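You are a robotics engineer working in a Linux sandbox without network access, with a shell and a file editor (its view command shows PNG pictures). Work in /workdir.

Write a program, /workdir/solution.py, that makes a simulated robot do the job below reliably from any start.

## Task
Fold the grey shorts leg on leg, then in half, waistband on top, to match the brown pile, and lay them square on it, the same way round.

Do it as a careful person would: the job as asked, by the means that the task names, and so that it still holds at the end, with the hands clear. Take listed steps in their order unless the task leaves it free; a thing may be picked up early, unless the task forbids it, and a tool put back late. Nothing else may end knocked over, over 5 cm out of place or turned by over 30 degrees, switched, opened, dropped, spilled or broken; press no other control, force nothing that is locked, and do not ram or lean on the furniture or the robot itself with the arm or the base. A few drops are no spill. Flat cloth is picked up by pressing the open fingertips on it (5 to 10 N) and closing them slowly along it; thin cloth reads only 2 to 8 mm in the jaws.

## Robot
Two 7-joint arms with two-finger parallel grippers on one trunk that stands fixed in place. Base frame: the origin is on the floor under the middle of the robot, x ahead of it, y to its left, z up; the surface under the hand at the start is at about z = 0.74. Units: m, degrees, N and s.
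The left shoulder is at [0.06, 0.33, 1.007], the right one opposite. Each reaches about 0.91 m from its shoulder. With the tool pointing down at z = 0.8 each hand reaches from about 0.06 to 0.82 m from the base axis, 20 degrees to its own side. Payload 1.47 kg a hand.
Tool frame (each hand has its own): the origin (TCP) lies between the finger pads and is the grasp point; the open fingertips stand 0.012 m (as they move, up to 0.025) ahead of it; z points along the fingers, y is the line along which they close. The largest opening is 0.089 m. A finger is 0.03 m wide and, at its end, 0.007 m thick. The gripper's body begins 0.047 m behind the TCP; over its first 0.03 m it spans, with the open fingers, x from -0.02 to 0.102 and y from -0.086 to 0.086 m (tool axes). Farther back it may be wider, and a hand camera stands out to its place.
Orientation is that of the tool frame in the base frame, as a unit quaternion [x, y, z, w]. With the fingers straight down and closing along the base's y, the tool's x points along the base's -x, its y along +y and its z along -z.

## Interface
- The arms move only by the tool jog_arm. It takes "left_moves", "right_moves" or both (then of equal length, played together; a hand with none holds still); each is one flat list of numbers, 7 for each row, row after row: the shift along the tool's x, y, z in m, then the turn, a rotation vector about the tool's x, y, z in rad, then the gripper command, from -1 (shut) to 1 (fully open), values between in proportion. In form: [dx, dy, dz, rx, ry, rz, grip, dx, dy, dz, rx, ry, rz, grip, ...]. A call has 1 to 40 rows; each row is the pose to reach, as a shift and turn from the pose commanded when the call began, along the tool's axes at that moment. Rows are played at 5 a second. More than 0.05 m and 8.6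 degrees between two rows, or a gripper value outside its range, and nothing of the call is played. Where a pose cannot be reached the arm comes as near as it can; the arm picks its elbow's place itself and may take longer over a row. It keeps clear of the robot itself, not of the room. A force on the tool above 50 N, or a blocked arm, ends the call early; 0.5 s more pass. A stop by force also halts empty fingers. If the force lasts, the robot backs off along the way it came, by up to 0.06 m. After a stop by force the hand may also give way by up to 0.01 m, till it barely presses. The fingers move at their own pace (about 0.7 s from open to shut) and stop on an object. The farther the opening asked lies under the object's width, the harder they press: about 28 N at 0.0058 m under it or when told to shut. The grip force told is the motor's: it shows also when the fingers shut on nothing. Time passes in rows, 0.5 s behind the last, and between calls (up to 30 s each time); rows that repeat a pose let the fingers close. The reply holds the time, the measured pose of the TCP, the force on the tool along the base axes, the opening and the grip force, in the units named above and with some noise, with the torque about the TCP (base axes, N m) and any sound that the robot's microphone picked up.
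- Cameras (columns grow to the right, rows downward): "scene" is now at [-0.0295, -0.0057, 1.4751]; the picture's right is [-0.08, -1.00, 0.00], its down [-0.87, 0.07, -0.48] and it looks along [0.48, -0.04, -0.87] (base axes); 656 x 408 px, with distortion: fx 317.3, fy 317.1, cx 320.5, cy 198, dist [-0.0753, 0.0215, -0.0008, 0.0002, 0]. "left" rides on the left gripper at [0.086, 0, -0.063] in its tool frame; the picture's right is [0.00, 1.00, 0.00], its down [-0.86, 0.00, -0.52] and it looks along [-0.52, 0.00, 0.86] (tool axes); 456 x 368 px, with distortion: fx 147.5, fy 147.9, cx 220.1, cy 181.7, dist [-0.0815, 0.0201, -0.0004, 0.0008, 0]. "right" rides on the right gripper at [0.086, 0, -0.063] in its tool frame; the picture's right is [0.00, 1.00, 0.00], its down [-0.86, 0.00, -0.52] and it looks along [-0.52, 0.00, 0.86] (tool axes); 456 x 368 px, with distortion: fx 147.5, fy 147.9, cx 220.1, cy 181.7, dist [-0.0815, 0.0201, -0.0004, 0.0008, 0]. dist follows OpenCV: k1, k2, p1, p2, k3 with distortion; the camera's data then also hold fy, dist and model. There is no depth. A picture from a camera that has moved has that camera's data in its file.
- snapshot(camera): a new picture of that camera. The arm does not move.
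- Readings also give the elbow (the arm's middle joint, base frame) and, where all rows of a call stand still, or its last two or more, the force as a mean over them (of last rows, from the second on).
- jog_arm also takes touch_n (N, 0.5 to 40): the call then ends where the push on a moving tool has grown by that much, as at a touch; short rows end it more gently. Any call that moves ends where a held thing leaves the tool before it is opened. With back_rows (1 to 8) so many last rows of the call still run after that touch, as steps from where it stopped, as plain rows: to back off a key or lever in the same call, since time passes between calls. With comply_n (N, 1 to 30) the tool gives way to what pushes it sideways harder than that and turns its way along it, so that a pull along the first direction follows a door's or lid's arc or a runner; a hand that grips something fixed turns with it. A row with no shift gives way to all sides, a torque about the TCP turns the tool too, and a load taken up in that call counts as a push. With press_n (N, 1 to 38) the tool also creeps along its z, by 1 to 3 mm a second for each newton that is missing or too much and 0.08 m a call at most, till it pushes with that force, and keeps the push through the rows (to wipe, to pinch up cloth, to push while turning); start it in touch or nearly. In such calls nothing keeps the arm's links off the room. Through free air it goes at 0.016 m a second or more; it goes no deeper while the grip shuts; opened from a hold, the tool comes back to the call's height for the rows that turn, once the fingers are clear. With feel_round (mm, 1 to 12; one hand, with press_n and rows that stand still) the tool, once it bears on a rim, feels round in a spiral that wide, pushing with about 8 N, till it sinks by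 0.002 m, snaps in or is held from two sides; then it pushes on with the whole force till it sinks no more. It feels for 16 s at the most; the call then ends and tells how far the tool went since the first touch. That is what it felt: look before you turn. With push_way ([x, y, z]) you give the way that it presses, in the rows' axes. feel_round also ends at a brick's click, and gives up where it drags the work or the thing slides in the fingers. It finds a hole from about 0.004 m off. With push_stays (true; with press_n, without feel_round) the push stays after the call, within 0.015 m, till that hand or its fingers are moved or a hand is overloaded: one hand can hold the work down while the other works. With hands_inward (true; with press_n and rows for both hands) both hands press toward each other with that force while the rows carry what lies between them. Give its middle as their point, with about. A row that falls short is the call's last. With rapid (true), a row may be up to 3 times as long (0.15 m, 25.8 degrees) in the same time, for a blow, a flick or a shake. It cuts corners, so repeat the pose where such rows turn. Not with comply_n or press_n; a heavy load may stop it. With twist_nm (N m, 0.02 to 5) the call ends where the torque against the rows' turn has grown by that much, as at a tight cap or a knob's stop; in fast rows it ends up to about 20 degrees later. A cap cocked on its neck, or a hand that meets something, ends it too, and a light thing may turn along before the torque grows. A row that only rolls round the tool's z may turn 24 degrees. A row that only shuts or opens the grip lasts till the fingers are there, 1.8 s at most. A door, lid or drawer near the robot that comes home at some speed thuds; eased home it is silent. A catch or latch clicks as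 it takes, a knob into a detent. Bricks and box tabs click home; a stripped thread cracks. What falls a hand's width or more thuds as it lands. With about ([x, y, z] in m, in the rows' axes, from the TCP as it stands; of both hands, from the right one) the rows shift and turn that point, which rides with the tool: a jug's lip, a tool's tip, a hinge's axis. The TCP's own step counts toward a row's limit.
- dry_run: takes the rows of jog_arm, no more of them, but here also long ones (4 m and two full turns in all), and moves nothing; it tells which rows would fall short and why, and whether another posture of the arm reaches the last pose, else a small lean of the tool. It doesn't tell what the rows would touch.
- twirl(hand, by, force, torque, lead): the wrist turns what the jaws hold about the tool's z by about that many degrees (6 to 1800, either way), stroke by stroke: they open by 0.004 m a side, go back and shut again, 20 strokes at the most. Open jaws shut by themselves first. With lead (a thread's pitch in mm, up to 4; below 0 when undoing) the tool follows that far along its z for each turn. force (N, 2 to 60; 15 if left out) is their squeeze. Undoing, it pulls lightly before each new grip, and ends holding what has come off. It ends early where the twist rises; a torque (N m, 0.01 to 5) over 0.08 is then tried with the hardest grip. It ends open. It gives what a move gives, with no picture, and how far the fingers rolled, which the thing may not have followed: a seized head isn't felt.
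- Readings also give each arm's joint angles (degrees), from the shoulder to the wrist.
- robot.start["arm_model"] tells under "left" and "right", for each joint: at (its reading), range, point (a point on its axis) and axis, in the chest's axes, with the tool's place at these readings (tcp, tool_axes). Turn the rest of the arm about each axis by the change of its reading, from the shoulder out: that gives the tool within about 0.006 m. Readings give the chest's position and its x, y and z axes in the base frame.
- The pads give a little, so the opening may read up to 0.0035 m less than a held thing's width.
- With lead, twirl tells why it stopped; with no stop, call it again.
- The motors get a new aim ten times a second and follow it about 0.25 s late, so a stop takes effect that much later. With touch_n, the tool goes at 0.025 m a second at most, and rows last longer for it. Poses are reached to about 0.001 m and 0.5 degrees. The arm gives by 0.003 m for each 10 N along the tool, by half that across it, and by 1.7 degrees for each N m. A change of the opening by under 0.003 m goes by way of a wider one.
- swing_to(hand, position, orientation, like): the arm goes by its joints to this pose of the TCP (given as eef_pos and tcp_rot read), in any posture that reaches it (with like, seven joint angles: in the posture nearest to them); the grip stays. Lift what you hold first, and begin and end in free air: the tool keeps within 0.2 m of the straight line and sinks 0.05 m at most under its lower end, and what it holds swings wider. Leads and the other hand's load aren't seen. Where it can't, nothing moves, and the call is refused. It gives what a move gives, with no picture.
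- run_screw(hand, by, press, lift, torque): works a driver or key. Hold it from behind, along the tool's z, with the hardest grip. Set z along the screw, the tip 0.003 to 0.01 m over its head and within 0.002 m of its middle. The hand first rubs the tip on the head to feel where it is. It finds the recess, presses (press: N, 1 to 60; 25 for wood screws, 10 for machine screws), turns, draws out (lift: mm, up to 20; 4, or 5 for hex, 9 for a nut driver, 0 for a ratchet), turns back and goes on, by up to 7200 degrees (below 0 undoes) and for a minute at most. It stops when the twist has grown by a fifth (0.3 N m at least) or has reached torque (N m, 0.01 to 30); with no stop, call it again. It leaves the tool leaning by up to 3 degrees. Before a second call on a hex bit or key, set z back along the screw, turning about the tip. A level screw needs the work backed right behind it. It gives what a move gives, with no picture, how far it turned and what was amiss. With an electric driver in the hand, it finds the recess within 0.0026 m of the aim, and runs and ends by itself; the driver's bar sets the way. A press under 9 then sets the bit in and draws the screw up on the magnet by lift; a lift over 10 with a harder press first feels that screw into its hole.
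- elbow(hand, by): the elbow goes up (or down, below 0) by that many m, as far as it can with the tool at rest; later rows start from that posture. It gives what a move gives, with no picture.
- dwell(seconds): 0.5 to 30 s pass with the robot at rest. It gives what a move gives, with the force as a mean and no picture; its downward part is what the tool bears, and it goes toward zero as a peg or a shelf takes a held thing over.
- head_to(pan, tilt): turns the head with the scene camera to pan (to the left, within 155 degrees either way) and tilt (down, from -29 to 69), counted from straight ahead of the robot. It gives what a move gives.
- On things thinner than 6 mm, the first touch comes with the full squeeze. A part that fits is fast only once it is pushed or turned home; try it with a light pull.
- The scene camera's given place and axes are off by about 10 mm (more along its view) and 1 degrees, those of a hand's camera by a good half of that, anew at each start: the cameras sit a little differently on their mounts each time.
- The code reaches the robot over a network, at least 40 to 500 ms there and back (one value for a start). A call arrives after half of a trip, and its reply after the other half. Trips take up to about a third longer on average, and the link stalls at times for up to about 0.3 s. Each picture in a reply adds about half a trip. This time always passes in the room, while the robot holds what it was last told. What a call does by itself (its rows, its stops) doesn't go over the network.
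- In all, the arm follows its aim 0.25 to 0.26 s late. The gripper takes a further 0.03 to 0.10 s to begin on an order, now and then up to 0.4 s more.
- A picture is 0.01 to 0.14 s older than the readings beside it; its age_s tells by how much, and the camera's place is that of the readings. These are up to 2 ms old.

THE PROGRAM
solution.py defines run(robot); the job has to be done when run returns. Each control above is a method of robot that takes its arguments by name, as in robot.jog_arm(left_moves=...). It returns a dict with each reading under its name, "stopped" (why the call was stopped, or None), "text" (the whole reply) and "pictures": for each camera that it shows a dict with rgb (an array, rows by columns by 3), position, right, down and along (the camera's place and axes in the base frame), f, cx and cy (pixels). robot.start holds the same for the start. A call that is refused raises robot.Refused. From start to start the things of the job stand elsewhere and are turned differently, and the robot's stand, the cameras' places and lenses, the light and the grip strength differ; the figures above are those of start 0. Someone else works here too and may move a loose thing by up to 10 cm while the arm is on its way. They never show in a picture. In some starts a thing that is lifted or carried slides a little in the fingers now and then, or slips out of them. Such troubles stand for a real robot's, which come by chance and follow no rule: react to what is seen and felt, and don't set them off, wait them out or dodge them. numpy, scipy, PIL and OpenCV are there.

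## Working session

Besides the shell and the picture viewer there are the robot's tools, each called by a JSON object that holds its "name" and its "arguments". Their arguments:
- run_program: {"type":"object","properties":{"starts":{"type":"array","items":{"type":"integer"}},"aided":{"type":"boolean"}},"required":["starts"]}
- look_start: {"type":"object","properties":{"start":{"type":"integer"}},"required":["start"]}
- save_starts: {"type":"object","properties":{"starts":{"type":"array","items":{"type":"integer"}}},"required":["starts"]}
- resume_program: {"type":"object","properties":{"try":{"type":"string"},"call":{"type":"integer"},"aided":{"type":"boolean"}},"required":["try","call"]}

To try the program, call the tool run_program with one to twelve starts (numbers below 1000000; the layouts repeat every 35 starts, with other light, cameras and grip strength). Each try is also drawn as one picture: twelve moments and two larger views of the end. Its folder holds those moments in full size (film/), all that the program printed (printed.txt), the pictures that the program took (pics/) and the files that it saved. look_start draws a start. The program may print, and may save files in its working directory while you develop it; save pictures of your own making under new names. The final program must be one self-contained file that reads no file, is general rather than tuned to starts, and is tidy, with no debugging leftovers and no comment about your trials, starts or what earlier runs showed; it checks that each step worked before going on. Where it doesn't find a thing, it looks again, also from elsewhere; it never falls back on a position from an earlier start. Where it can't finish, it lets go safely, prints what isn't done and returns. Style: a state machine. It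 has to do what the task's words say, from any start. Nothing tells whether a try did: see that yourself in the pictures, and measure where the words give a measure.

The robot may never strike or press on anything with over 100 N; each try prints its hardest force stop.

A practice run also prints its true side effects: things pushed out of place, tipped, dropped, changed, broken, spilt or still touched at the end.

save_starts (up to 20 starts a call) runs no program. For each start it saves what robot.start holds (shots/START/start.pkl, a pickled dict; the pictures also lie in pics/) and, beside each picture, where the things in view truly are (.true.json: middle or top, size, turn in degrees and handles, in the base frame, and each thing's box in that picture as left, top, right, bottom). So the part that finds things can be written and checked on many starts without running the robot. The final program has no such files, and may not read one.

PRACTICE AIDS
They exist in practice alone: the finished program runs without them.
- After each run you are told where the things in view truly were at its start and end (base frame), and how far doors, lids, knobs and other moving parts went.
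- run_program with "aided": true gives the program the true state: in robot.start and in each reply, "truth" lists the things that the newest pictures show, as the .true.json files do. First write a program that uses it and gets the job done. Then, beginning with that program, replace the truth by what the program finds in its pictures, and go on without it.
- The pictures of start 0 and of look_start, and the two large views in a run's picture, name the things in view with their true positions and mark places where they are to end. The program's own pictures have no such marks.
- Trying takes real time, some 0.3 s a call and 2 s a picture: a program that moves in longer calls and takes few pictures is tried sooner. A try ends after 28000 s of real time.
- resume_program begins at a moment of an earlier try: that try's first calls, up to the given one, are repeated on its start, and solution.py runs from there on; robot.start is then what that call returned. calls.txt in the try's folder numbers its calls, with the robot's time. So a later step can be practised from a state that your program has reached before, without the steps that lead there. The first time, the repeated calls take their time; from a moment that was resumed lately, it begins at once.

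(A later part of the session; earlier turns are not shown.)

```bash
cd /workdir; sed -n 420,720p solution.py
```

```text
    def misfit(leg):
        return painted(cv2.convexHull(frame.world(leg).astype(np.float32))[:, 0]) ^ painted(outline)

    # The fold may run somewhat aslant of the lower leg.
    lower_leg = min((Frame(np.zeros(2), slant).world(lower_leg) for slant in range(-7, 8)), key=lambda leg: area(misfit(leg)))
    return HalfShorts(frame, outline, lower_leg) if area(cleaned(misfit(lower_leg), 0.018)) < 0.002 else None

# ---------------------------------------------------------------- moving

class Trouble(Exception):
    """A step did not work."""


class LostHold(Trouble):
    """The cloth has left a hand."""


@dataclass
class Pose:
    tip: np.ndarray     # of the shut fingers
    rot: Rot

    @property
    def tcp(self):
        return self.tip - self.rot.apply([0, 0, TIP])

    def shifted(self, by):
        return Pose(self.tip + by, self.rot)

    def toward(self, other, share):
        turn = Rot.from_rotvec((self.rot.inv() * other.rot).as_rotvec() * share)
        return Pose(self.tip + (other.tip - self.tip) * share, self.rot * turn)


def leaning(lean, toward):
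    """Direction of fingers that lean from straight down toward a heading."""
    lean, toward = np.radians([lean, toward])
    return np.array([np.sin(lean) * np.cos(toward), np.sin(lean) * np.sin(toward), -np.cos(lean)])


def facing(camera, direction):
    """Tool orientation: fingers down with the camera toward a heading, then tipped into the direction."""
    axis = np.cross([0, 0, -1], direction)
    tip_over = Rot.from_rotvec(axis / max(np.linalg.norm(axis), 1e-9) * np.arccos(np.clip(-direction[2], -1, 1)))
    return tip_over * Rot.from_euler("z", camera + 180, degrees=True) * DOWN


def astride(ridge, direction):
    """Tool orientation with the fingers in this direction and the jaws across a ridge; the camera is toward the ridge's heading."""
    across = unit(np.cross(direction, leaning(90, ridge)))
    return Rot.from_matrix(np.c_[np.cross(across, direction), across, direction])


def parking(hand):
    """A pose that leaves the scene camera a free view of the table."""
    return Pose(np.array([0.52, 0.27 if hand == "left" else -0.27, 1.08]), facing(0, leaning(0, 0)))


def grip_command(opening):
    return float(np.clip(2 * opening / FULL_OPENING - 1, -1, 1))


def tip_lag(opening):
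    """How far the open fingertips stand behind the shut ones."""
    return 0.013 * (opening / FULL_OPENING) ** 2.5


class Arms:
    def __init__(self, robot):
        self.robot, self.reading, self.model = robot, robot.start, robot.start["arm_model"]
        self.opening = {h: self.reading[h + "_opening"] for h in HANDS}
        self.shoulder = {h: np.add(self.reading["chest position"], self.model[h]["point"][0]) for h in HANDS}
        self.holding = set()

    def pose(self, hand):
        rot = Rot.from_quat(self.reading[hand + "_tcp_rot"])
        return Pose(self.reading[hand + "_eef_pos"] + rot.apply([0, 0, TIP]), rot)

    def has_cloth(self, hand):
        return self.reading[hand + "_opening"] > 0.0012

    # reach

    def stretch(self, hand, tip, direction):
        """By how much the arm is too short for this pose (below 0: to spare)."""
        wrist = tip - direction * (TIP + WRIST_BACK) - self.shoulder[hand]
        along = wrist @ direction
        return np.hypot(along, np.linalg.norm(wrist - along * direction) - WRIST_ASIDE) - WRIST_REACH

    def farthest_direction(self, hand, tip):
        line = tip - self.shoulder[hand]
        rise = np.degrees(np.arcsin(unit(line)[2]))
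        return leaning(90 + rise - np.degrees(np.arctan(WRIST_ASIDE / (TIP + WRIST_BACK))), heading(line))

    def shortfall(self, hand, tip):
        return self.stretch(hand, tip, self.farthest_direction(hand, tip))

    def aim(self, hand, tip, camera, wanted=(0, 0, -1), orient=facing):
        """The pose asked for, leaned away from the shoulder as far as the reach requires."""
        tip = tip - unit(tip - self.shoulder[hand]) * max(self.shortfall(hand, tip), 0)
        wanted, farthest = np.asarray(wanted), self.farthest_direction(hand, tip)
        for share in np.linspace(0, 1, 101):
            direction = unit(wanted + (farthest - wanted) * share)
            if self.stretch(hand, tip, direction) < -0.012 * (1 - share):
                break
        return Pose(tip, orient(camera, direction))

    def raised(self, hand, by):
        """The hand's pose higher up (or lower down), drawn in toward the shoulder as far as the reach requires."""
        pose = self.pose(hand).shifted([0, 0, by])
        for _ in range(3):
            excess = max(self.stretch(hand, pose.tip, pose.rot.apply([0, 0, 1])), 0)
            pose = pose.shifted(np.append(unit((self.shoulder[hand] - pose.tip)[:2]) * excess, 0))
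        return pose

    def level_jaws(self, hand, tip, camera):
        """A pose within reach that has both fingertips at the same height, as near upright as can be."""
        options = [(lean, turn) for lean in range(-20, 51, 2) for turn in range(-45, 46, 5)]
        for lean, turn in sorted(options, key=lambda o: abs(o[0]) + 0.7 * abs(o[1])):
            direction = leaning(lean, camera + turn)
            if self.stretch(hand, tip, direction) < -0.003:
                return Pose(tip, facing(camera + turn, direction))
        raise Trouble(f"the cloth is out of the {hand} hand's reach")

    # motion

    def play(self, rows, **options):
        """Run rows of (pose, opening), one list for each hand that moves."""
        first, count = 0, len(next(iter(rows.values())))
        while first < count:
            moves = {}
            for hand, part in rows.items():
                now, numbers = self.pose(hand), []
                for pose, opening in part[first:first + 40]:
                    numbers += [*now.rot.inv().apply(pose.tcp - now.tcp), *(now.rot.inv() * pose.rot).as_rotvec(), grip_command(opening)]
                    self.opening[hand] = opening
                moves[hand + "_moves"] = [float(n) for n in numbers]
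            self.reading = self.robot.jog_arm(**moves, **options)
            lost = [h for h in HANDS if h in self.holding and not self.has_cloth(h)]
            if lost:
                self.holding -= set(lost)
                raise LostHold("the cloth has left the " + " and the ".join(lost) + " hand")
            if self.reading["stopped"]:
                if "touch_n" in options:
                    return
                raise Trouble(self.reading["stopped"])
            short = re.search(r"out of reach.*?row (\d+)", self.reading["text"])
            first += int(short[1]) if short else 40
            if short and any(np.linalg.norm(self.pose(h).tip - part[first - 1][0].tip) > 0.02 for h, part in rows.items()):
                raise Trouble("an arm fell short of its way")

    def move(self, ways, speed=0.2, opening=None, ease=1, rest=0, **options):
        """Take each hand through its poses (as many for one as for the other), easing in and out over some rows."""
        ways = {h: [self.pose(h)] + (way if isinstance(way, list) else [way]) for h, way in ways.items()}
        legs = np.max([[max(np.linalg.norm(b.tcp - a.tcp) / (speed / 5), (a.rot.inv() * b.rot).magnitude() / np.radians(7.5), 1e-3)
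                        for a, b in zip(way, way[1:])] for way in ways.values()], 0)
        marks = np.append(0, np.cumsum(legs))
        pace = np.convolve(np.ones(int(np.ceil(marks[-1]))), np.ones(ease + 1))
        places = np.interp(np.cumsum(pace) / pace.sum() * marks[-1], marks, np.arange(len(marks)))
        places = np.append(places, [places[-1]] * rest)
        index = np.minimum(places.astype(int), len(legs) - 1)
        self.play({h: [(way[i].toward(way[i + 1], place - i), self.opening[h] if opening is None or h in self.holding else opening)
                       for i, place in zip(index, places)] for h, way in ways.items()}, **options)

    def swing(self, hand, pose, like=(10, 0, 0, 90, 0, 90, 0)):
        """Go to a pose in free air, with the arm in the posture nearest to these joint angles."""
        try:
            self.reading = self.robot.swing_to(hand=hand, position=pose.tcp.tolist(), orientation=pose.rot.as_quat().tolist(),
                                               like=[float(angle) for angle in like])
        except self.robot.Refused:
            self.move({hand: pose})

    def touch(self, hand, lowest, force=2.5):
        """Lower the hand till it feels what is under it; gives the height of its lowest point."""
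        pose = self.pose(hand)
        self.move({hand: pose.shifted([0, 0, lowest - pose.tip[2]])}, speed=0.012, touch_n=force)
        if not self.reading["stopped"]:
            raise Trouble("there is nothing under the fingers")
        pose = self.pose(hand)
        return pose.tip[2] + tip_lag(self.opening[hand]) - FINGER_WIDTH / 2 * abs(pose.rot.apply([1, 0, 0])[2])

    def pinch(self, drifts, force=7):
        """Press the open fingertips on the cloth and shut them slowly, each hand drifting by its vector meanwhile."""
        rows = {}
        for hand, drift in drifts.items():
            pose, start = self.pose(hand), self.opening[hand]
            openings = [start] * 3 + list(np.arange(start, 0.013, -0.006))
            rows[hand] = [(pose.shifted(drift * (1 - opening / start) / (1 - openings[-1] / start)), opening) for opening in openings]
        self.play(rows, press_n=force)
        self.set_jaws(drifts, 0)
        for hand in drifts:
            self.tighten(hand)
        self.holding |= {h for h in drifts if self.has_cloth(h)}
        if not self.holding >= set(drifts):
            raise Trouble("the pinch caught no cloth")

    def tighten(self, hand):
        """Cloth yields after the jaws have stopped on it, so squeeze again from where they stand."""
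        for _ in range(3):
            if self.reading[hand + "_finger_force"] < 17:
                self.set_jaws([hand], max(self.reading[hand + "_opening"], 0.0035))
                self.set_jaws([hand], 0)

    def unpinch(self, hands, opening):
        """Spread pinched cloth out again."""
        self.holding -= set(hands)
        self.play({h: [(self.pose(h), step) for step in np.linspace(0.014, opening, 12)] for h in hands}, press_n=4)

    def set_jaws(self, hands, opening):
        self.play({h: [(self.pose(h), opening)] for h in hands})

    def let_go(self, hands, opening=0.035):
        self.holding -= set(hands)
        self.set_jaws(hands, opening)

# ---------------------------------------------------------------- the job

BITE = 0.038            # cloth gathered at a corner
END_INSET = 0.022       # of the fingers' middle from the hem and from the waist
BRUSH = 0.0135          # height of the fingertips as they smooth the top leg
STROKES = (0.5, 0.24, 0.74, 0.04, 0.95)     # where they do so, in shares of the way from hem to waist
SLACK = 0.065           # how far they come back from the edge after each stroke
RIDGE = 0.085           # cloth gathered along the cross fold
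SIDE_INSET = 0.028      # of the fingers' middle from the cross fold's ends
BOTH_LEGS = 0.0058      # least opening of jaws that hold a ridge of both legs
LEADS = (0.045, 0.035, 0.025, 0.015)    # how far behind the pile the laying down may begin
ROLL = {"left": 35, "right": 0}     # lean of the fingers along the cross fold, for the left arm's reach
PITCH = {"left": 0, "right": 20}    # their lean away from the robot as they lay it down
POSTURE = {"left": (40, 25, 0, 110, 0, 45, -50), "right": (-20, 10, 30, 135, 0, 40, 100)}
HEAD_POSES = ((-8, 58), (-28, 52), (14, 52), (-8, 44))
STEPS = ("fold the shorts leg on leg", "fold them in half", "lay them square on the pile")
MOST_TILT = 22          # of the cross fold as it is laid down


@dataclass
class Ridge:
    """The cross fold as the hands hold it."""
    left: np.ndarray    # the left hand's fingertips
    yaw: float
    tilt: float = 0.0   # right end up
    laid: float = 0.0   # share of the shorts that lies on the pile

    def way_to(self, other):
        return [Ridge(self.left + (other.left - self.left) * share, self.yaw + wrap(other.yaw - self.yaw) * share,
                      self.tilt + (other.tilt - self.tilt) * share) for share in np.linspace(0.1, 1, 10)]


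class Job:
    """Each state is a method that returns the next one; None ends the job."""

    def __init__(self, robot):
        self.robot, self.arms = robot, Arms(robot)
        self.mounts = {name: np.zeros(6) for name in ("scene",) + HANDS}
        self.table = Table(np.ones(GRID.shape[:2], bool), 0.74)
        self.open = self.half = self.pile = self.pile_z = None
        self.ridge = self.span = self.left_end = None
        self.steps_done = 0

    def run(self):
        state, troubles = self.prepare, 0
        while state:
            print(state.__name__)
            try:
                state = state()
            except (Trouble, self.robot.Refused) as trouble:
                print("  trouble:", trouble)
                troubles += 1
                self.withdraw()
                state = self.survey if troubles < 5 else None
        left_over = STEPS[self.steps_done:]
        print("Not done: " + "; ".join(left_over) if left_over else "Done.")

    def withdraw(self):
        """Set down what the hands hold, let go and lift them clear."""
        arms, troubles = self.arms, (Trouble, self.robot.Refused)
        held, arms.holding = list(arms.holding), set()
        low = (self.pile_z or self.table.z) + 0.025
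        if held:
            with suppress(*troubles):
                arms.move({h: arms.raised(h, min(low - arms.pose(h).tip[2], 0)) for h in held}, speed=0.1)
            with suppress(*troubles):
                arms.let_go(held)
        with suppress(*troubles):
            arms.move({h: arms.raised(h, max(low + 0.1 - arms.pose(h).tip[2], 0)) for h in HANDS}, speed=0.1)

    # looking

    def view(self, camera, z=None, picture=None):
        picture = picture or self.robot.snapshot(camera=camera)["pictures"][camera]
        spheres = robot_spheres(self.arms.reading, self.arms.model)
        return TopView(remounted(picture, self.mounts[camera]), spheres, self.table.z + 0.005 if z is None else z, self.table)

    def scene_views(self, z=None):
        """Views of the table with the arms out of the way, each with the head turned elsewhere."""
        for pan, tilt in HEAD_POSES:
            self.park(HANDS)
            self.arms.reading = self.robot.head_to(pan=pan, tilt=tilt)
            yield self.view("scene", z)

    def park(self, hands):
        for hand in hands:
```

```bash
cd /workdir; sed -n 720,981p solution.py
```

```text
        for hand in hands:
            if np.linalg.norm(self.arms.pose(hand).tip - parking(hand).tip) > 0.02:
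                self.arms.swing(hand, parking(hand))

    def packet_from_above(self, cloth, place, yaw, z):
        """The folded shorts of this colour, seen by the right hand's camera, which moves till it is over them."""
        rot = facing(yaw, leaning(11, yaw))
        for height in (0.38, 0.38, 0.44):
            pose = Pose(np.append(place, z + height) - rot.apply(HAND_CAMERA), rot)
            self.arms.swing("right", pose)
            self.arms.move({"right": pose}, opening=FULL_OPENING, rest=1)
            view = self.view("right", z)
            outline = outline_of(getattr(view, cloth))
            if outline is not None:
                packet = find_packet(outline) if view.whole(outline) else None
                if packet and np.linalg.norm(packet.frame.origin - place) < 0.08:
                    return packet
                place = outline.mean(0)
        return None

    # states

    def prepare(self):
        """Find the table, and how the cameras sit on their mounts."""
        moments = [{name: self.view(name, picture=self.robot.start["pictures"][name]) for name in self.mounts}]
        scene = next(self.scene_views())
        moments.append({"scene": scene, **{hand: self.view(hand) for hand in HANDS}})
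        self.mounts = calibrate(moments)
        self.table.top = self.view("scene", self.table.z).table()
        return self.survey

    def survey(self):
        """See how the shorts lie and go on from there."""
        self.steps_done = 0
        for view in self.scene_views():
            outline = outline_of(view.grey)
            if not view.whole(outline):
                continue
            shorts = find_open_shorts(outline)
            if shorts:
                self.open = shorts
                return self.take_hem
            self.half = self.open and find_half_shorts(outline, self.open)
            if self.half:
                self.steps_done = 1
                return self.measure_pile
        print("  no shorts are to be seen that lie open or leg on leg")
        return self.inspect if self.ridge else None

    def take_corner(self, hand, corner, inward):
        """Gather the side edge next to a corner (inward is +1 at the hem, -1 at the waist); gives the cloth's height."""
        arms, frame = self.arms, self.open.frame
        u = frame.local(corner)[0] + inward * END_INSET
        opening = BITE + 0.012
        pose = arms.level_jaws(hand, frame.at(u, self.open.edges(u)[0] - BITE + opening / 2, self.table.z + 0.015), frame.yaw)
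        over = arms.aim(hand, pose.tip + [0, 0, 0.09], frame.yaw)
        arms.move({hand: [over.shifted([0, 0, 0.06]), over]}, opening=opening)
        arms.move({hand: pose.shifted([0, 0, 0.015])}, speed=0.15)
        view = self.view(hand)
        view.seen &= np.linalg.norm(GRID - corner, axis=-1) < 0.16
        if view.departure(self.open.outline) > 0.0006:
            raise Trouble("the shorts have been moved")
        height = arms.touch(hand, self.table.z - 0.02)
        across = pose.rot.apply([0, 1, 0])
        arms.pinch({hand: -across * np.sign(across[:2] @ frame.axes[1]) * (opening - 0.006) / 2})
        return height

    def take_hem(self):
        """The right hand takes the left leg's outer hem corner and leans out of the left arm's way."""
        arms, frame = self.arms, self.open.frame
        arms.move({"left": arms.aim("left", np.array([0.38, 0.66, 1.05]), 0),
                   "right": arms.aim("right", np.append(frame.origin + [0.06, 0], self.table.z + 0.2), frame.yaw)})
        self.table.z = self.take_corner("right", self.open.hem["left"], 1) - 0.0036
        u, v = frame.local(arms.pose("right").tip)
        arms.move({"right": arms.aim("right", frame.at(u, v - 0.004, self.table.z + 0.035), frame.yaw, leaning(40, frame.yaw + 90))}, speed=0.1)
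        return self.take_waist

    def take_waist(self):
        """The left hand takes the waistband's left corner."""
        arms = self.arms
        arms.move({"left": arms.aim("left", np.append(self.open.waist["left"] + [-0.1, 0.2], 1.03), self.open.frame.yaw)})
        self.take_corner("left", self.open.waist["left"], -1)
        return self.fold_legs

    def fold_legs(self):
        """Carry both corners over in an arc and lay them on the other leg's."""
        arms, shorts, frame = self.arms, self.open, self.open.frame
        ways = {}
        for hand, corner, inward, short in (("right", shorts.hem["right"], 1, 0.007), ("left", shorts.waist["right"], -1, -0.003)):
            start = frame.local(arms.pose(hand).tip)
            end = frame.local(corner) + [inward * END_INSET - 0.004, BITE + short]
            ways[hand] = [arms.pose(hand)]
            for share in np.linspace(0.1, 1, 10):
                u, v = start + (end - start) * (1 - np.cos(np.pi * share)) / 2
                z = self.table.z + 0.015 + 0.012 * share + 0.8 * start[1] * np.sin(np.pi * share)
                if hand == "right":
                    ways[hand].append(arms.aim(hand, frame.at(u, v, z), frame.yaw, leaning(40 - 8 * share, frame.yaw + 90)))
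                else:
                    ways[hand].append(arms.aim(hand, frame.at(u, v, z), frame.yaw - 15 * share))
        try:
            arms.move(ways, speed=0.15)
        except LostHold:
            self.end_arc(ways)
        arms.let_go(HANDS)
        arms.move({"left": arms.aim("left", arms.pose("left").tip + [0, 0, 0.09], frame.yaw - 15),
                   "right": arms.pose("right").shifted(frame.way(0, -0.04, 0.09))}, speed=0.12)
        arms.move({"left": parking("left")})
        return self.smooth

    def end_arc(self, ways):
        """After a slip: finish the arc if the dropped corner is well past the middle, else lay the other one back."""
        arms = self.arms
        reached = np.argmin([np.linalg.norm(pose.tip - arms.pose("right").tip) for pose in ways["right"]])
        if reached > 0.6 * len(ways["right"]):
            arms.move({h: way[reached:] for h, way in ways.items()}, speed=0.15)
        else:
            arms.move({h: way[reached::-1] for h, way in ways.items()}, speed=0.15)
            raise Trouble("a corner slipped out of the fingers")

    def smooth(self):
        """Hold the top leg down and brush its outer edge outward, so that it does not stay turned back."""
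        arms, frame, z = self.arms, self.open.frame, self.table.z
        for u in frame.local(self.open.waist["right"])[0] * np.array(STROKES):
            edge = self.open.edges(u)[1]
            held = min(edge + 0.2, -0.015)
            over, hold = (arms.aim("left", frame.at(u, held, z + up), frame.yaw, leaning(35, frame.yaw - 90)) for up in (0.075, 0.03))
            stroke = [arms.aim("right", frame.at(u, v, z + BRUSH), frame.yaw) for v in np.linspace(held - 0.09, edge, 3)]
            stroke = [p.shifted([0, 0, FINGER_WIDTH / 2 * abs(p.rot.apply([1, 0, 0])[2])]) for p in stroke]
            arms.move({"left": [over, hold], "right": [stroke[0].shifted([0, 0, 0.055]), stroke[0]]}, opening=0)
            arms.touch("left", z - 0.01)
            # The edge may cling to the fingers while it is taut, so they come back before the other hand lets it go.
            back, clear = (arms.aim("right", frame.at(u, edge + SLACK, z + up), frame.yaw) for up in (0.06, 0.085))
            arms.move({"right": stroke[1:] + [stroke[-1].shifted([0, 0, 0.045]), back]}, speed=0.08)
            arms.move({"left": over, "right": clear}, speed=0.08)
        arms.move({h: arms.raised(h, 0.06) for h in HANDS})
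        return self.survey

    def measure_pile(self):
        """Find the pile, feel how high it is and see from above how it lies."""
        arms, z = self.arms, self.table.z + 0.03
        outlines = (outline_of(view.brown) for view in self.scene_views(z))
        piles = (self.packet_from_above("brown", outline.mean(0), 0, z) for outline in outlines if outline is not None)
        pile = next(filter(None, piles), None)
        if not pile:
            print("  the pile is nowhere to be seen")
            return None
        arms.move({"right": [arms.aim("right", np.append(pile.frame.origin, z + above), 0) for above in (0.2, 0.04)]}, opening=0)
        self.pile_z = arms.touch("right", self.table.z, force=2) + 0.002
        arms.move({"right": arms.raised("right", 0.1)})
        self.pile = self.packet_from_above("brown", pile.frame.origin, 0, self.pile_z - 0.004)
        if not self.pile or np.linalg.norm(self.pile.frame.origin - pile.frame.origin) > 0.06:
            raise Trouble("the pile has been moved")
        return self.take_middle

    def astride_ridge(self, ridge):
        """Both hands' poses on the cross fold. The middle of what a hand grips keeps its place, however far it has to lean."""
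        frame, tilt, poses = Frame(ridge.left[:2], ridge.yaw), np.radians(ridge.tilt), {}
        along = frame.way(0, -np.cos(tilt), np.sin(tilt))
        for hand, place in zip(HANDS, (ridge.left, ridge.left + along * self.span)):
            roll, pitch = np.radians(ROLL[hand]) + tilt, np.radians(PITCH[hand] * ridge.laid)
            wanted, aside = frame.way(np.cos(roll) * np.sin(pitch), -np.sin(roll), -np.cos(roll) * np.cos(pitch)), 0.0
            for _ in range(3):
                poses[hand] = self.arms.aim(hand, place + along * aside, ridge.yaw - 90, wanted, astride)
                aside = TIP * (poses[hand].rot.apply([0, 0, 1]) - wanted) @ along
        return poses

    def move_ridge(self, way, **options):
        """Take the cross fold through these places."""
        poses = [self.astride_ridge(ridge) for ridge in way]
        self.arms.move({h: [both[h] for both in poses] for h in HANDS}, **options)
        self.ridge = way[-1]

    def take_middle(self):
        """Pinch both ends of the line for the cross fold, which lies the pile's length from the waist."""
        arms, half, frame = self.arms, self.half, self.half.frame
        u = -self.pile.length
        left, right = half.edges(u)
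        self.span = left - right - 2 * SIDE_INSET
        over = self.astride_ridge(Ridge(frame.at(u, left - SIDE_INSET, self.table.z + 0.16), frame.yaw))
        for hand in ("right", "left"):
            arms.swing(hand, over[hand], POSTURE[hand])
        arms.move(self.astride_ridge(Ridge(frame.at(u, left - SIDE_INSET, self.table.z + 0.035), frame.yaw)), opening=RIDGE)
        if self.view("scene").departure(half.outline) > 0.005:
            raise Trouble("the shorts have been moved")
        for hand in HANDS:
            arms.touch(hand, self.table.z - 0.02)
        arms.pinch({h: np.zeros(3) for h in HANDS})
        if any(arms.reading[h + "_opening"] < BOTH_LEGS for h in HANDS):
            arms.unpinch(HANDS, RIDGE)
            raise Trouble("the pinch caught the top leg only")
        self.ridge = Ridge(arms.pose("left").tip, frame.yaw)
        self.span = np.linalg.norm((arms.pose("right").tip - self.ridge.left)[:2])
        across = frame.local(half.outline)[:, 1]
        self.left_end = frame.local(self.ridge.left)[1] - (across.max() + across.min()) / 2
        return self.lift

    def draped(self, laid, lead):
        """The cross fold when this share of the shorts lies on the pile.

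        Where the left arm is too short, the cloth rises from the pile along a slanting line: that tilts the fold
        and brings it to the left, while the part that lies stays square."""
        frame, length = self.pile.frame, self.pile.length
        u = np.interp(laid, (0, 1), (length / 2, (RIDGE - length) / 2 - 0.002)) + np.interp(laid, (0.35, 1), (lead, 0))
        hang = np.interp(laid, (0, 0.85, 1), (length - RIDGE / 2 + 0.01, 0.035, 0.022))
        for step in np.arange(0, 2 * MOST_TILT + 60, 0.5):
            tilt, back = min(step, MOST_TILT), max(step - MOST_TILT, 0) * 0.002
            sin, cos = np.sin(np.radians(tilt)), np.cos(np.radians(tilt))
            left = frame.at(u - hang * sin ** 2 - back, self.left_end + hang * sin * cos, self.pile_z + hang * cos)
            if self.arms.shortfall("left", left + frame.way(0, -0.008, 0)) <= 0:
                break
        return Ridge(left, frame.yaw + tilt, tilt, laid)

    def way_down(self):
        """The cross fold's way onto the pile, from as far behind it as the reach allows: that draws all layers taut."""
        lead = next((lead for lead in LEADS if self.draped(0, lead).tilt < MOST_TILT), LEADS[-1])
        return [self.draped(laid, lead) for laid in np.linspace(0, 1, 21)]

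    def lift(self):
        """Raise the fold line, so that waist and legs hang together."""
        top = Ridge(np.append(self.ridge.left[:2], self.pile_z + self.pile.length), self.ridge.yaw)
        self.move_ridge(self.ridge.way_to(top), speed=0.12, ease=2)
        return self.carry

    def carry(self):
        """Bring the hanging shorts over the pile's far edge, and follow the pile if it has been moved."""
        for _ in range(4):
            over = self.way_down()[0]
            over.left[2] += 0.04
            self.move_ridge(self.ridge.way_to(over), speed=0.15, ease=4, rest=3)
            pile, gain = relocated(self.view("right", self.pile_z - 0.004), self.pile)
            if gain < 0.003:
                return self.lay
            print("  the pile has been moved")
            self.pile = pile
        raise Trouble("the pile does not stay in one place")

    def lay(self):
        """Set the waistband down, draw the fold down to the pile's near edge, let go and stroke the fold over."""
        arms, frame = self.arms, self.pile.frame
        self.move_ridge(self.way_down(), speed=0.1, ease=2)
        arms.let_go(HANDS, 0.03)
        arms.move({h: [arms.pose(h).shifted(frame.way(-0.035, 0, up)) for up in (0.004, 0.04)] for h in HANDS}, speed=0.06)
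        arms.move({"left": arms.pose("left").shifted([0.04, 0.06, 0.1]), "right": arms.pose("right").shifted([0.06, 0, 0.1])})
        self.park(["left"])
        return self.inspect

    def inspect(self):
        """Measure how the folded shorts lie on the pile."""
        pile = self.pile
        packet = self.packet_from_above("grey", pile.frame.origin, pile.frame.yaw, self.pile_z + 0.008)
        if packet:
            offset, turn = pile.frame.local(packet.frame.origin), wrap(packet.frame.yaw - pile.frame.yaw)
            print(f"  {packet.length:.3f} x {packet.width:.3f} m on a pile of {pile.length:.3f} x {pile.width:.3f} m, "
                  f"{offset[0] * 1000:.0f} mm along, {offset[1] * 1000:.0f} mm across, turned by {turn:.0f} degrees")
            if max(abs(packet.length - pile.length), abs(packet.width - pile.width)) < 0.04:
                self.steps_done = 3 if np.linalg.norm(offset) < 0.03 and abs(turn) < 10 else 2
        self.park(HANDS)
        return None


def run(robot):
    Job(robot).run()
```

View /workdir/runs/040_start721/film.png

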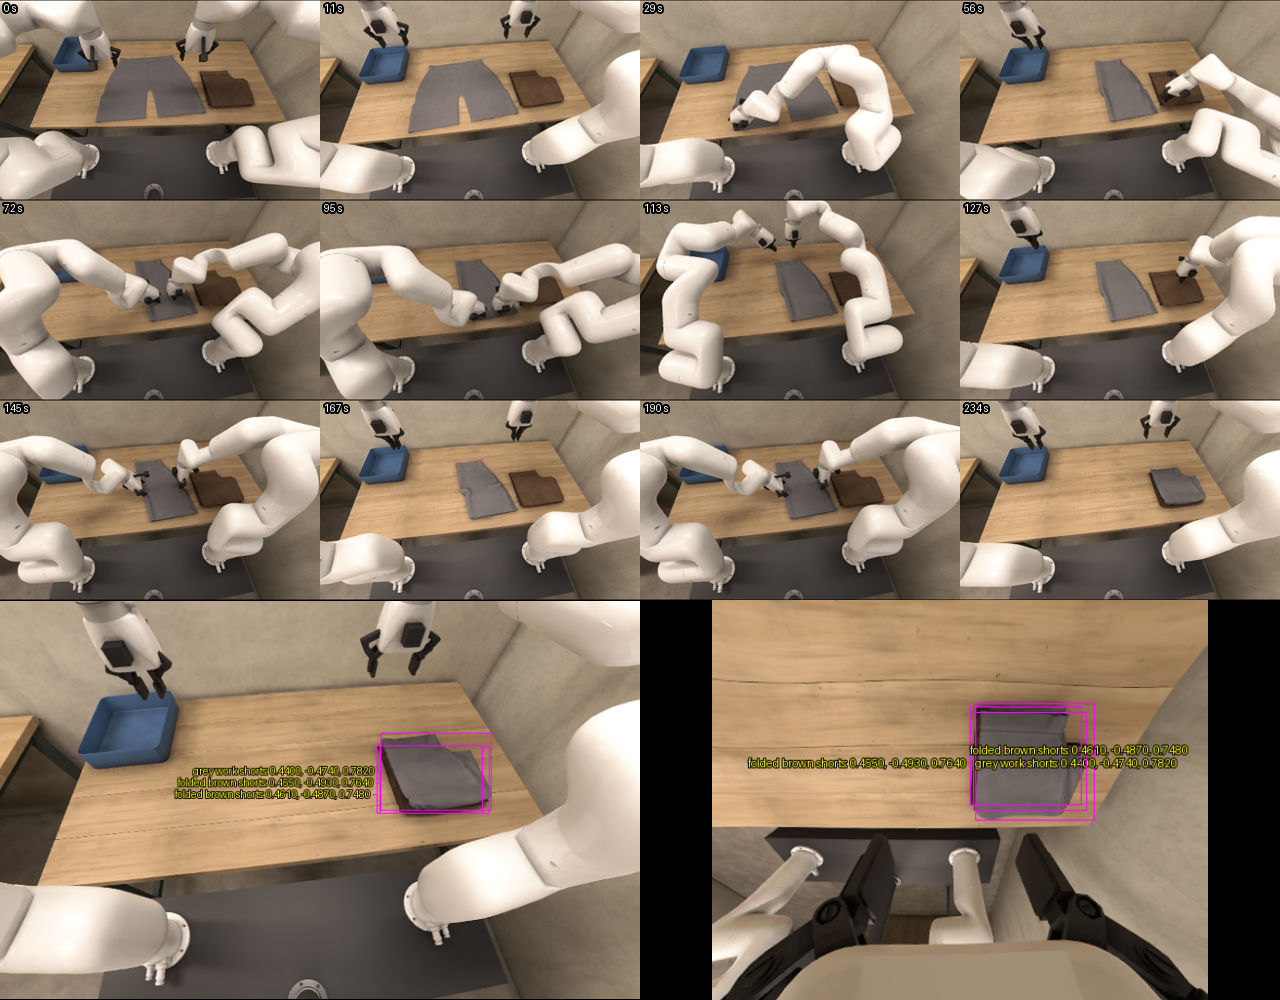

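{"name": "run_program", "arguments": {"starts": [724,725,726,727,728,729,730,731,732,733,734,754], "aided": false}}

```text
start 724: the program ran to its end; ended at 224 s after 84 calls; force stops 0; side effects: none; picture: runs/041_start724/film.png
truly, at the start (base frame, m): grey work shorts middle [0.553, 0.07, 0.743], its own corners (two of the hem, then the upper outer ends) [[0.294, 0.37, 0.746], [0.338, -0.263, 0.746], [0.808, -0.111, 0.747], [0.78, 0.281, 0.751]], the middle of its top edge [0.794, 0.087, 0.742], 100% lying open
truly, at the end (base frame, m): grey work shorts middle [0.509, -0.441, 0.781], its own corners (two of the hem, then the upper outer ends) [[0.55, -0.607, 0.773], [0.555, -0.612, 0.779], [0.656, -0.514, 0.774], [0.633, -0.534, 0.791]], the middle of its top edge [0.679, -0.351, 0.795], 32% lying open; folded brown shorts middle [0.515, -0.463, 0.764], turned -102.0 degrees; folded brown shorts middle [0.521, -0.459, 0.748], turned -105.0 degrees
prepare
survey
take_hem
take_waist
fold_legs
smooth
survey
measure_pile
take_middle
lift
carry
lay
inspect
  0.286 x 0.302 m on a pile of 0.272 x 0.302 m, 1 mm along, 0 mm across, turned by 3 degrees
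Done.

start 725: the program ran to its end; ended at 193 s after 86 calls; force stops 0; side effects: none; picture: runs/041_start725/film.png
truly, at the start (base frame, m): grey work shorts middle [0.503, 0.02, 0.743], its own corners (two of the hem, then the upper outer ends) [[0.244, 0.32, 0.746], [0.288, -0.313, 0.746], [0.758, -0.161, 0.747], [0.73, 0.231, 0.751]], the middle of its top edge [0.744, 0.037, 0.742], 100% lying open; folded brown shorts middle [0.472, -0.528, 0.764], turned -107.0 degrees; folded brown shorts middle [0.479, -0.524, 0.748], turned -110.0 degrees
truly, at the end (base frame, m): grey work shorts middle [0.471, -0.501, 0.783], its own corners (two of the hem, then the upper outer ends) [[0.458, -0.649, 0.789], [0.521, -0.672, 0.773], [0.597, -0.601, 0.774], [0.578, -0.609, 0.79]], the middle of its top edge [0.652, -0.439, 0.79], 30% lying open; folded brown shorts middle [0.472, -0.528, 0.764], turned -107.0 degrees; folded brown shorts middle [0.479, -0.524, 0.748], turned -110.0 degrees
prepare
survey
take_hem
take_waist
fold_legs
smooth
survey
measure_pile
take_middle
lift
carry
lay
inspect
  0.282 x 0.285 m on a pile of 0.271 x 0.302 m, 1 mm along, 10 mm across, turned by 0 degrees
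Done.

start 726: the program ran to its end; ended at 212 s after 86 calls; force stops 0; side effects: none; picture: runs/041_start726/film.png
truly, at the start (base frame, m): grey work shorts middle [0.503, 0.02, 0.743], its own corners (two of the hem, then the upper outer ends) [[0.244, 0.32, 0.746], [0.288, -0.313, 0.746], [0.758, -0.161, 0.747], [0.73, 0.231, 0.751]], the middle of its top edge [0.744, 0.037, 0.742], 100% lying open; folded brown shorts middle [0.435, -0.52, 0.764], turned -97.0 degrees; folded brown shorts middle [0.442, -0.514, 0.748], turned -100.0 degrees
truly, at the end (base frame, m): grey work shorts middle [0.425, -0.493, 0.782], its own corners (two of the hem, then the upper outer ends) [[0.483, -0.644, 0.773], [0.508, -0.661, 0.765], [0.565, -0.568, 0.776], [0.557, -0.558, 0.795]], the middle of its top edge [0.578, -0.37, 0.778], 30% lying open; folded brown shorts middle [0.435, -0.52, 0.764], turned -97.0 degrees; folded brown shorts middle [0.442, -0.514, 0.748], turned -100.0 degrees
prepare
survey
take_hem
take_waist
fold_legs
smooth
survey
measure_pile
take_middle
lift
carry
lay
inspect
  0.273 x 0.298 m on a pile of 0.273 x 0.301 m, -7 mm along, 7 mm across, turned by 3 degrees
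Done.

start 727: the program ran to its end; ended at 199 s after 86 calls; force stops 0; side effects: none; picture: runs/041_start727/film.png
truly, at the start (base frame, m): grey work shorts middle [0.503, 0.02, 0.743], its own corners (two of the hem, then the upper outer ends) [[0.244, 0.32, 0.746], [0.288, -0.313, 0.746], [0.758, -0.161, 0.747], [0.73, 0.231, 0.751]], the middle of its top edge [0.744, 0.037, 0.742], 100% lying open
truly, at the end (base frame, m): grey work shorts middle [0.468, -0.508, 0.781], its own corners (two of the hem, then the upper outer ends) [[0.486, -0.662, 0.773], [0.499, -0.685, 0.764], [0.598, -0.613, 0.776], [0.584, -0.599, 0.79]], the middle of its top edge [0.651, -0.428, 0.791], 31% lying open; folded brown shorts middle [0.473, -0.527, 0.764], turned -107.0 degrees; folded brown shorts middle [0.48, -0.522, 0.748], turned -109.0 degrees
prepare
survey
take_hem
take_waist
fold_legs
smooth
survey
measure_pile
take_middle
lift
carry
lay
inspect
  0.284 x 0.291 m on a pile of 0.274 x 0.303 m, -1 mm along, -1 mm across, turned by 0 degrees
Done.

start 728: the program ran to its end; ended at 213 s after 84 calls; force stops 0; side effects: none; picture: runs/041_start728/film.png
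truly, at the start (base frame, m): grey work shorts middle [0.503, 0.12, 0.743], its own corners (two of the hem, then the upper outer ends) [[0.244, 0.42, 0.746], [0.288, -0.213, 0.746], [0.758, -0.061, 0.747], [0.73, 0.331, 0.751]], the middle of its top edge [0.744, 0.137, 0.742], 100% lying open; folded brown shorts middle [0.467, -0.395, 0.764], turned -84.0 degrees; folded brown shorts middle [0.472, -0.388, 0.748], turned -86.0 degrees
truly, at the end (base frame, m): grey work shorts middle [0.461, -0.372, 0.781], its own corners (two of the hem, then the upper outer ends) [[0.55, -0.532, 0.773], [0.568, -0.504, 0.774], [0.623, -0.395, 0.773], [0.604, -0.425, 0.791]], the middle of its top edge [0.593, -0.237, 0.791], 32% lying open; folded brown shorts middle [0.467, -0.395, 0.764], turned -84.0 degrees; folded brown shorts middle [0.472, -0.388, 0.748], turned -86.0 degrees
prepare
survey
take_hem
take_waist
fold_legs
smooth
survey
measure_pile
take_middle
lift
carry
lay
inspect
  0.284 x 0.301 m on a pile of 0.273 x 0.302 m, 7 mm along, 3 mm across, turned by 2 degrees
Done.

start 729: the program ran to its end; ended at 232 s after 90 calls; force stops 0; side effects: none; picture: runs/041_start729/film.png
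truly, at the start (base frame, m): grey work shorts middle [0.503, 0.02, 0.743], its own corners (two of the hem, then the upper outer ends) [[0.244, 0.32, 0.746], [0.288, -0.313, 0.746], [0.758, -0.161, 0.747], [0.73, 0.231, 0.751]], the middle of its top edge [0.744, 0.037, 0.742], 100% lying open; folded brown shorts middle [0.5, -0.505, 0.764], turned -97.0 degrees; folded brown shorts middle [0.507, -0.5, 0.748], turned -100.0 degrees
truly, at the end (base frame, m): grey work shorts middle [0.492, -0.476, 0.782], its own corners (two of the hem, then the upper outer ends) [[0.527, -0.649, 0.773], [0.56, -0.64, 0.776], [0.653, -0.526, 0.773], [0.626, -0.549, 0.792]], the middle of its top edge [0.647, -0.358, 0.79], 32% lying open; folded brown shorts middle [0.5, -0.505, 0.764], turned -97.0 degrees; folded brown shorts middle [0.507, -0.5, 0.748], turned -100.0 degrees
prepare
survey
take_hem
take_waist
fold_legs
smooth
survey
measure_pile
take_middle
lift
carry
lay
inspect
  0.297 x 0.310 m on a pile of 0.276 x 0.304 m, -1 mm along, 8 mm across, turned by 4 degrees
Done.

start 730: the program ran to its end; ended at 213 s after 86 calls; force stops 0; side effects: none; picture: runs/041_start730/film.png
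truly, at the start (base frame, m): grey work shorts middle [0.503, 0.02, 0.743], its own corners (two of the hem, then the upper outer ends) [[0.244, 0.32, 0.746], [0.288, -0.313, 0.746], [0.758, -0.161, 0.747], [0.73, 0.231, 0.751]], the middle of its top edge [0.744, 0.037, 0.742], 100% lying open; folded brown shorts middle [0.45, -0.534, 0.764], turned -72.0 degrees; folded brown shorts middle [0.454, -0.527, 0.748], turned -75.0 degrees
truly, at the end (base frame, m): grey work shorts middle [0.436, -0.518, 0.782], its own corners (two of the hem, then the upper outer ends) [[0.539, -0.642, 0.774], [0.575, -0.64, 0.769], [0.597, -0.532, 0.775], [0.592, -0.532, 0.798]], the middle of its top edge [0.543, -0.351, 0.789], 31% lying open; folded brown shorts middle [0.45, -0.534, 0.764], turned -72.0 degrees; folded brown shorts middle [0.454, -0.527, 0.748], turned -75.0 degrees
prepare
survey
take_hem
take_waist
fold_legs
smooth
survey
measure_pile
take_middle
lift
carry
lay
inspect
  0.281 x 0.290 m on a pile of 0.274 x 0.303 m, 2 mm along, 1 mm across, turned by 1 degrees
Done.

start 731: the program ran to its end; ended at 188 s after 86 calls; force stops 0; side effects: none; picture: runs/041_start731/film.png
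truly, at the start (base frame, m): grey work shorts middle [0.503, 0.02, 0.743], its own corners (two of the hem, then the upper outer ends) [[0.244, 0.32, 0.746], [0.288, -0.313, 0.746], [0.758, -0.161, 0.747], [0.73, 0.231, 0.751]], the middle of its top edge [0.744, 0.037, 0.742], 100% lying open; folded brown shorts middle [0.508, -0.507, 0.764], turned -96.0 degrees; folded brown shorts middle [0.514, -0.502, 0.748], turned -99.0 degrees
truly, at the end (base frame, m): grey work shorts middle [0.501, -0.484, 0.781], its own corners (two of the hem, then the upper outer ends) [[0.553, -0.64, 0.773], [0.562, -0.669, 0.771], [0.651, -0.552, 0.776], [0.635, -0.546, 0.794]], the middle of its top edge [0.66, -0.358, 0.784], 32% lying open; folded brown shorts middle [0.508, -0.507, 0.764], turned -96.0 degrees; folded brown shorts middle [0.514, -0.502, 0.748], turned -99.0 degrees
prepare
survey
take_hem
take_waist
fold_legs
smooth
survey
measure_pile
take_middle
lift
carry
lay
inspect
  0.282 x 0.313 m on a pile of 0.275 x 0.304 m, 1 mm along, 1 mm across, turned by 2 degrees
Done.

start 732: the program ran to its end; ended at 187 s after 84 calls; force stops 0; side effects: none; picture: runs/041_start732/film.png
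truly, at the start (base frame, m): grey work shorts middle [0.503, 0.02, 0.743], its own corners (two of the hem, then the upper outer ends) [[0.244, 0.32, 0.746], [0.288, -0.313, 0.746], [0.758, -0.161, 0.747], [0.73, 0.231, 0.751]], the middle of its top edge [0.744, 0.037, 0.742], 100% lying open
truly, at the end (base frame, m): grey work shorts middle [0.516, -0.519, 0.781], its own corners (two of the hem, then the upper outer ends) [[0.62, -0.642, 0.773], [0.642, -0.66, 0.76], [0.678, -0.531, 0.777], [0.662, -0.521, 0.792]], the middle of its top edge [0.614, -0.344, 0.778], 31% lying open; folded brown shorts middle [0.534, -0.532, 0.764], turned -72.0 degrees; folded brown shorts middle [0.537, -0.524, 0.748], turned -74.0 degrees
prepare
survey
take_hem
take_waist
fold_legs
smooth
survey
measure_pile
take_middle
lift
carry
lay
inspect
  0.277 x 0.307 m on a pile of 0.274 x 0.304 m, -4 mm along, -4 mm across, turned by -0 degrees
Done.

start 733: the program ran to its end; ended at 199 s after 84 calls; force stops 0; side effects: none; picture: runs/041_start733/film.png
truly, at the start (base frame, m): grey work shorts middle [0.503, 0.07, 0.743], its own corners (two of the hem, then the upper outer ends) [[0.244, 0.37, 0.746], [0.288, -0.263, 0.746], [0.758, -0.111, 0.747], [0.73, 0.281, 0.751]], the middle of its top edge [0.744, 0.087, 0.742], 100% lying open; folded brown shorts middle [0.42, -0.463, 0.764], turned -82.0 degrees; folded brown shorts middle [0.425, -0.456, 0.748], turned -84.0 degrees
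truly, at the end (base frame, m): grey work shorts middle [0.406, -0.448, 0.782], its own corners (two of the hem, then the upper outer ends) [[0.5, -0.595, 0.773], [0.515, -0.591, 0.781], [0.565, -0.486, 0.776], [0.554, -0.486, 0.796]], the middle of its top edge [0.539, -0.297, 0.788], 31% lying open; folded brown shorts middle [0.42, -0.463, 0.764], turned -82.0 degrees; folded brown shorts middle [0.425, -0.456, 0.748], turned -84.0 degrees
prepare
survey
take_hem
take_waist
fold_legs
smooth
survey
measure_pile
take_middle
lift
carry
lay
inspect
  0.277 x 0.290 m on a pile of 0.271 x 0.301 m, -0 mm along, 1 mm across, turned by 1 degrees
Done.

start 734: the program ran to its end; ended at 210 s after 84 calls; force stops 0; side effects: none; picture: runs/041_start734/film.png
truly, at the start (base frame, m): grey work shorts middle [0.503, 0.07, 0.743], its own corners (two of the hem, then the upper outer ends) [[0.244, 0.37, 0.746], [0.288, -0.263, 0.746], [0.758, -0.111, 0.747], [0.73, 0.281, 0.751]], the middle of its top edge [0.744, 0.087, 0.742], 100% lying open; folded brown shorts middle [0.475, -0.472, 0.764], turned -73.0 degrees; folded brown shorts middle [0.479, -0.464, 0.748], turned -76.0 degrees
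truly, at the end (base frame, m): grey work shorts middle [0.46, -0.456, 0.781], its own corners (two of the hem, then the upper outer ends) [[0.581, -0.591, 0.772], [0.589, -0.584, 0.784], [0.628, -0.456, 0.775], [0.61, -0.474, 0.792]], the middle of its top edge [0.563, -0.291, 0.788], 31% lying open; folded brown shorts middle [0.475, -0.472, 0.764], turned -73.0 degrees; folded brown shorts middle [0.479, -0.464, 0.748], turned -76.0 degrees
prepare
survey
take_hem
take_waist
fold_legs
smooth
survey
measure_pile
take_middle
lift
carry
lay
inspect
  0.286 x 0.296 m on a pile of 0.275 x 0.304 m, 3 mm along, 0 mm across, turned by 1 degrees
Done.

start 754: the program ran to its end; ended at 230 s after 90 calls; force stops 0; side effects: none; picture: runs/041_start754/film.png
truly, at the start (base frame, m): grey work shorts middle [0.503, -0.08, 0.743], its own corners (two of the hem, then the upper outer ends) [[0.244, 0.22, 0.746], [0.288, -0.413, 0.746], [0.758, -0.261, 0.747], [0.73, 0.131, 0.751]], the middle of its top edge [0.744, -0.063, 0.742], 100% lying open
truly, at the end (base frame, m): grey work shorts middle [0.438, -0.586, 0.782], its own corners (two of the hem, then the upper outer ends) [[0.473, -0.757, 0.775], [0.502, -0.752, 0.774], [0.582, -0.667, 0.772], [0.563, -0.669, 0.785]], the middle of its top edge [0.608, -0.489, 0.784], 31% lying open; blue wash basket middle [0.76, 0.43, 0.78], turned -90.0 degrees
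prepare
survey
take_hem
take_waist
fold_legs
smooth
survey
measure_pile
take_middle
lift
carry
lay
inspect
  0.281 x 0.294 m on a pile of 0.272 x 0.302 m, 1 mm along, 1 mm across, turned by -0 degrees
Done.
```

```bash
cd /workdir; md5sum solution.py dev/v7/solution.py; cd dev; python3 fin.py 041 right -1 130 30 330 200; ls -la out/s.png ../out/s.png 2>/dev/null; cat fin.py
```

```text
837bbff6ec19f6d942cc81bd57723fa2  solution.py
837bbff6ec19f6d942cc81bd57723fa2  dev/v7/solution.py
-rw-r--r-- 1 agent agent 1137757 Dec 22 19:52 ../out/s.png
"""fin.py PREFIX cam index [box] : one crop per try, labelled"""
import sys,glob
from PIL import Image,ImageDraw
pre,cam,k=sys.argv[1],sys.argv[2],int(sys.argv[3])
box=tuple(map(int,sys.argv[4:8])) if len(sys.argv)>4 else (135,95,315,275)
runs=sorted(glob.glob(f'/workdir/runs/{pre}*'),key=lambda r:int(r.split('start')[-1]))
cols=4; w=360; h=int(w*(box[3]-box[1])/(box[2]-box[0]))
W=Image.new('RGB',(w*cols,h*((len(runs)+cols-1)//cols)))
for i,r in enumerate(runs):
    ps=sorted(glob.glob(f'{r}/pics/*_{cam}.png'))
    try: im=Image.open(ps[k]).convert('RGB').crop(box).resize((w,h),Image.LANCZOS)
    except IndexError: continue
    ImageDraw.Draw(im).text((4,4),r.split('start')[-1],fill=(255,255,0)); W.paste(im,(w*(i%cols),h*(i//cols)))
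W.save('/workdir/out/s.png')
```

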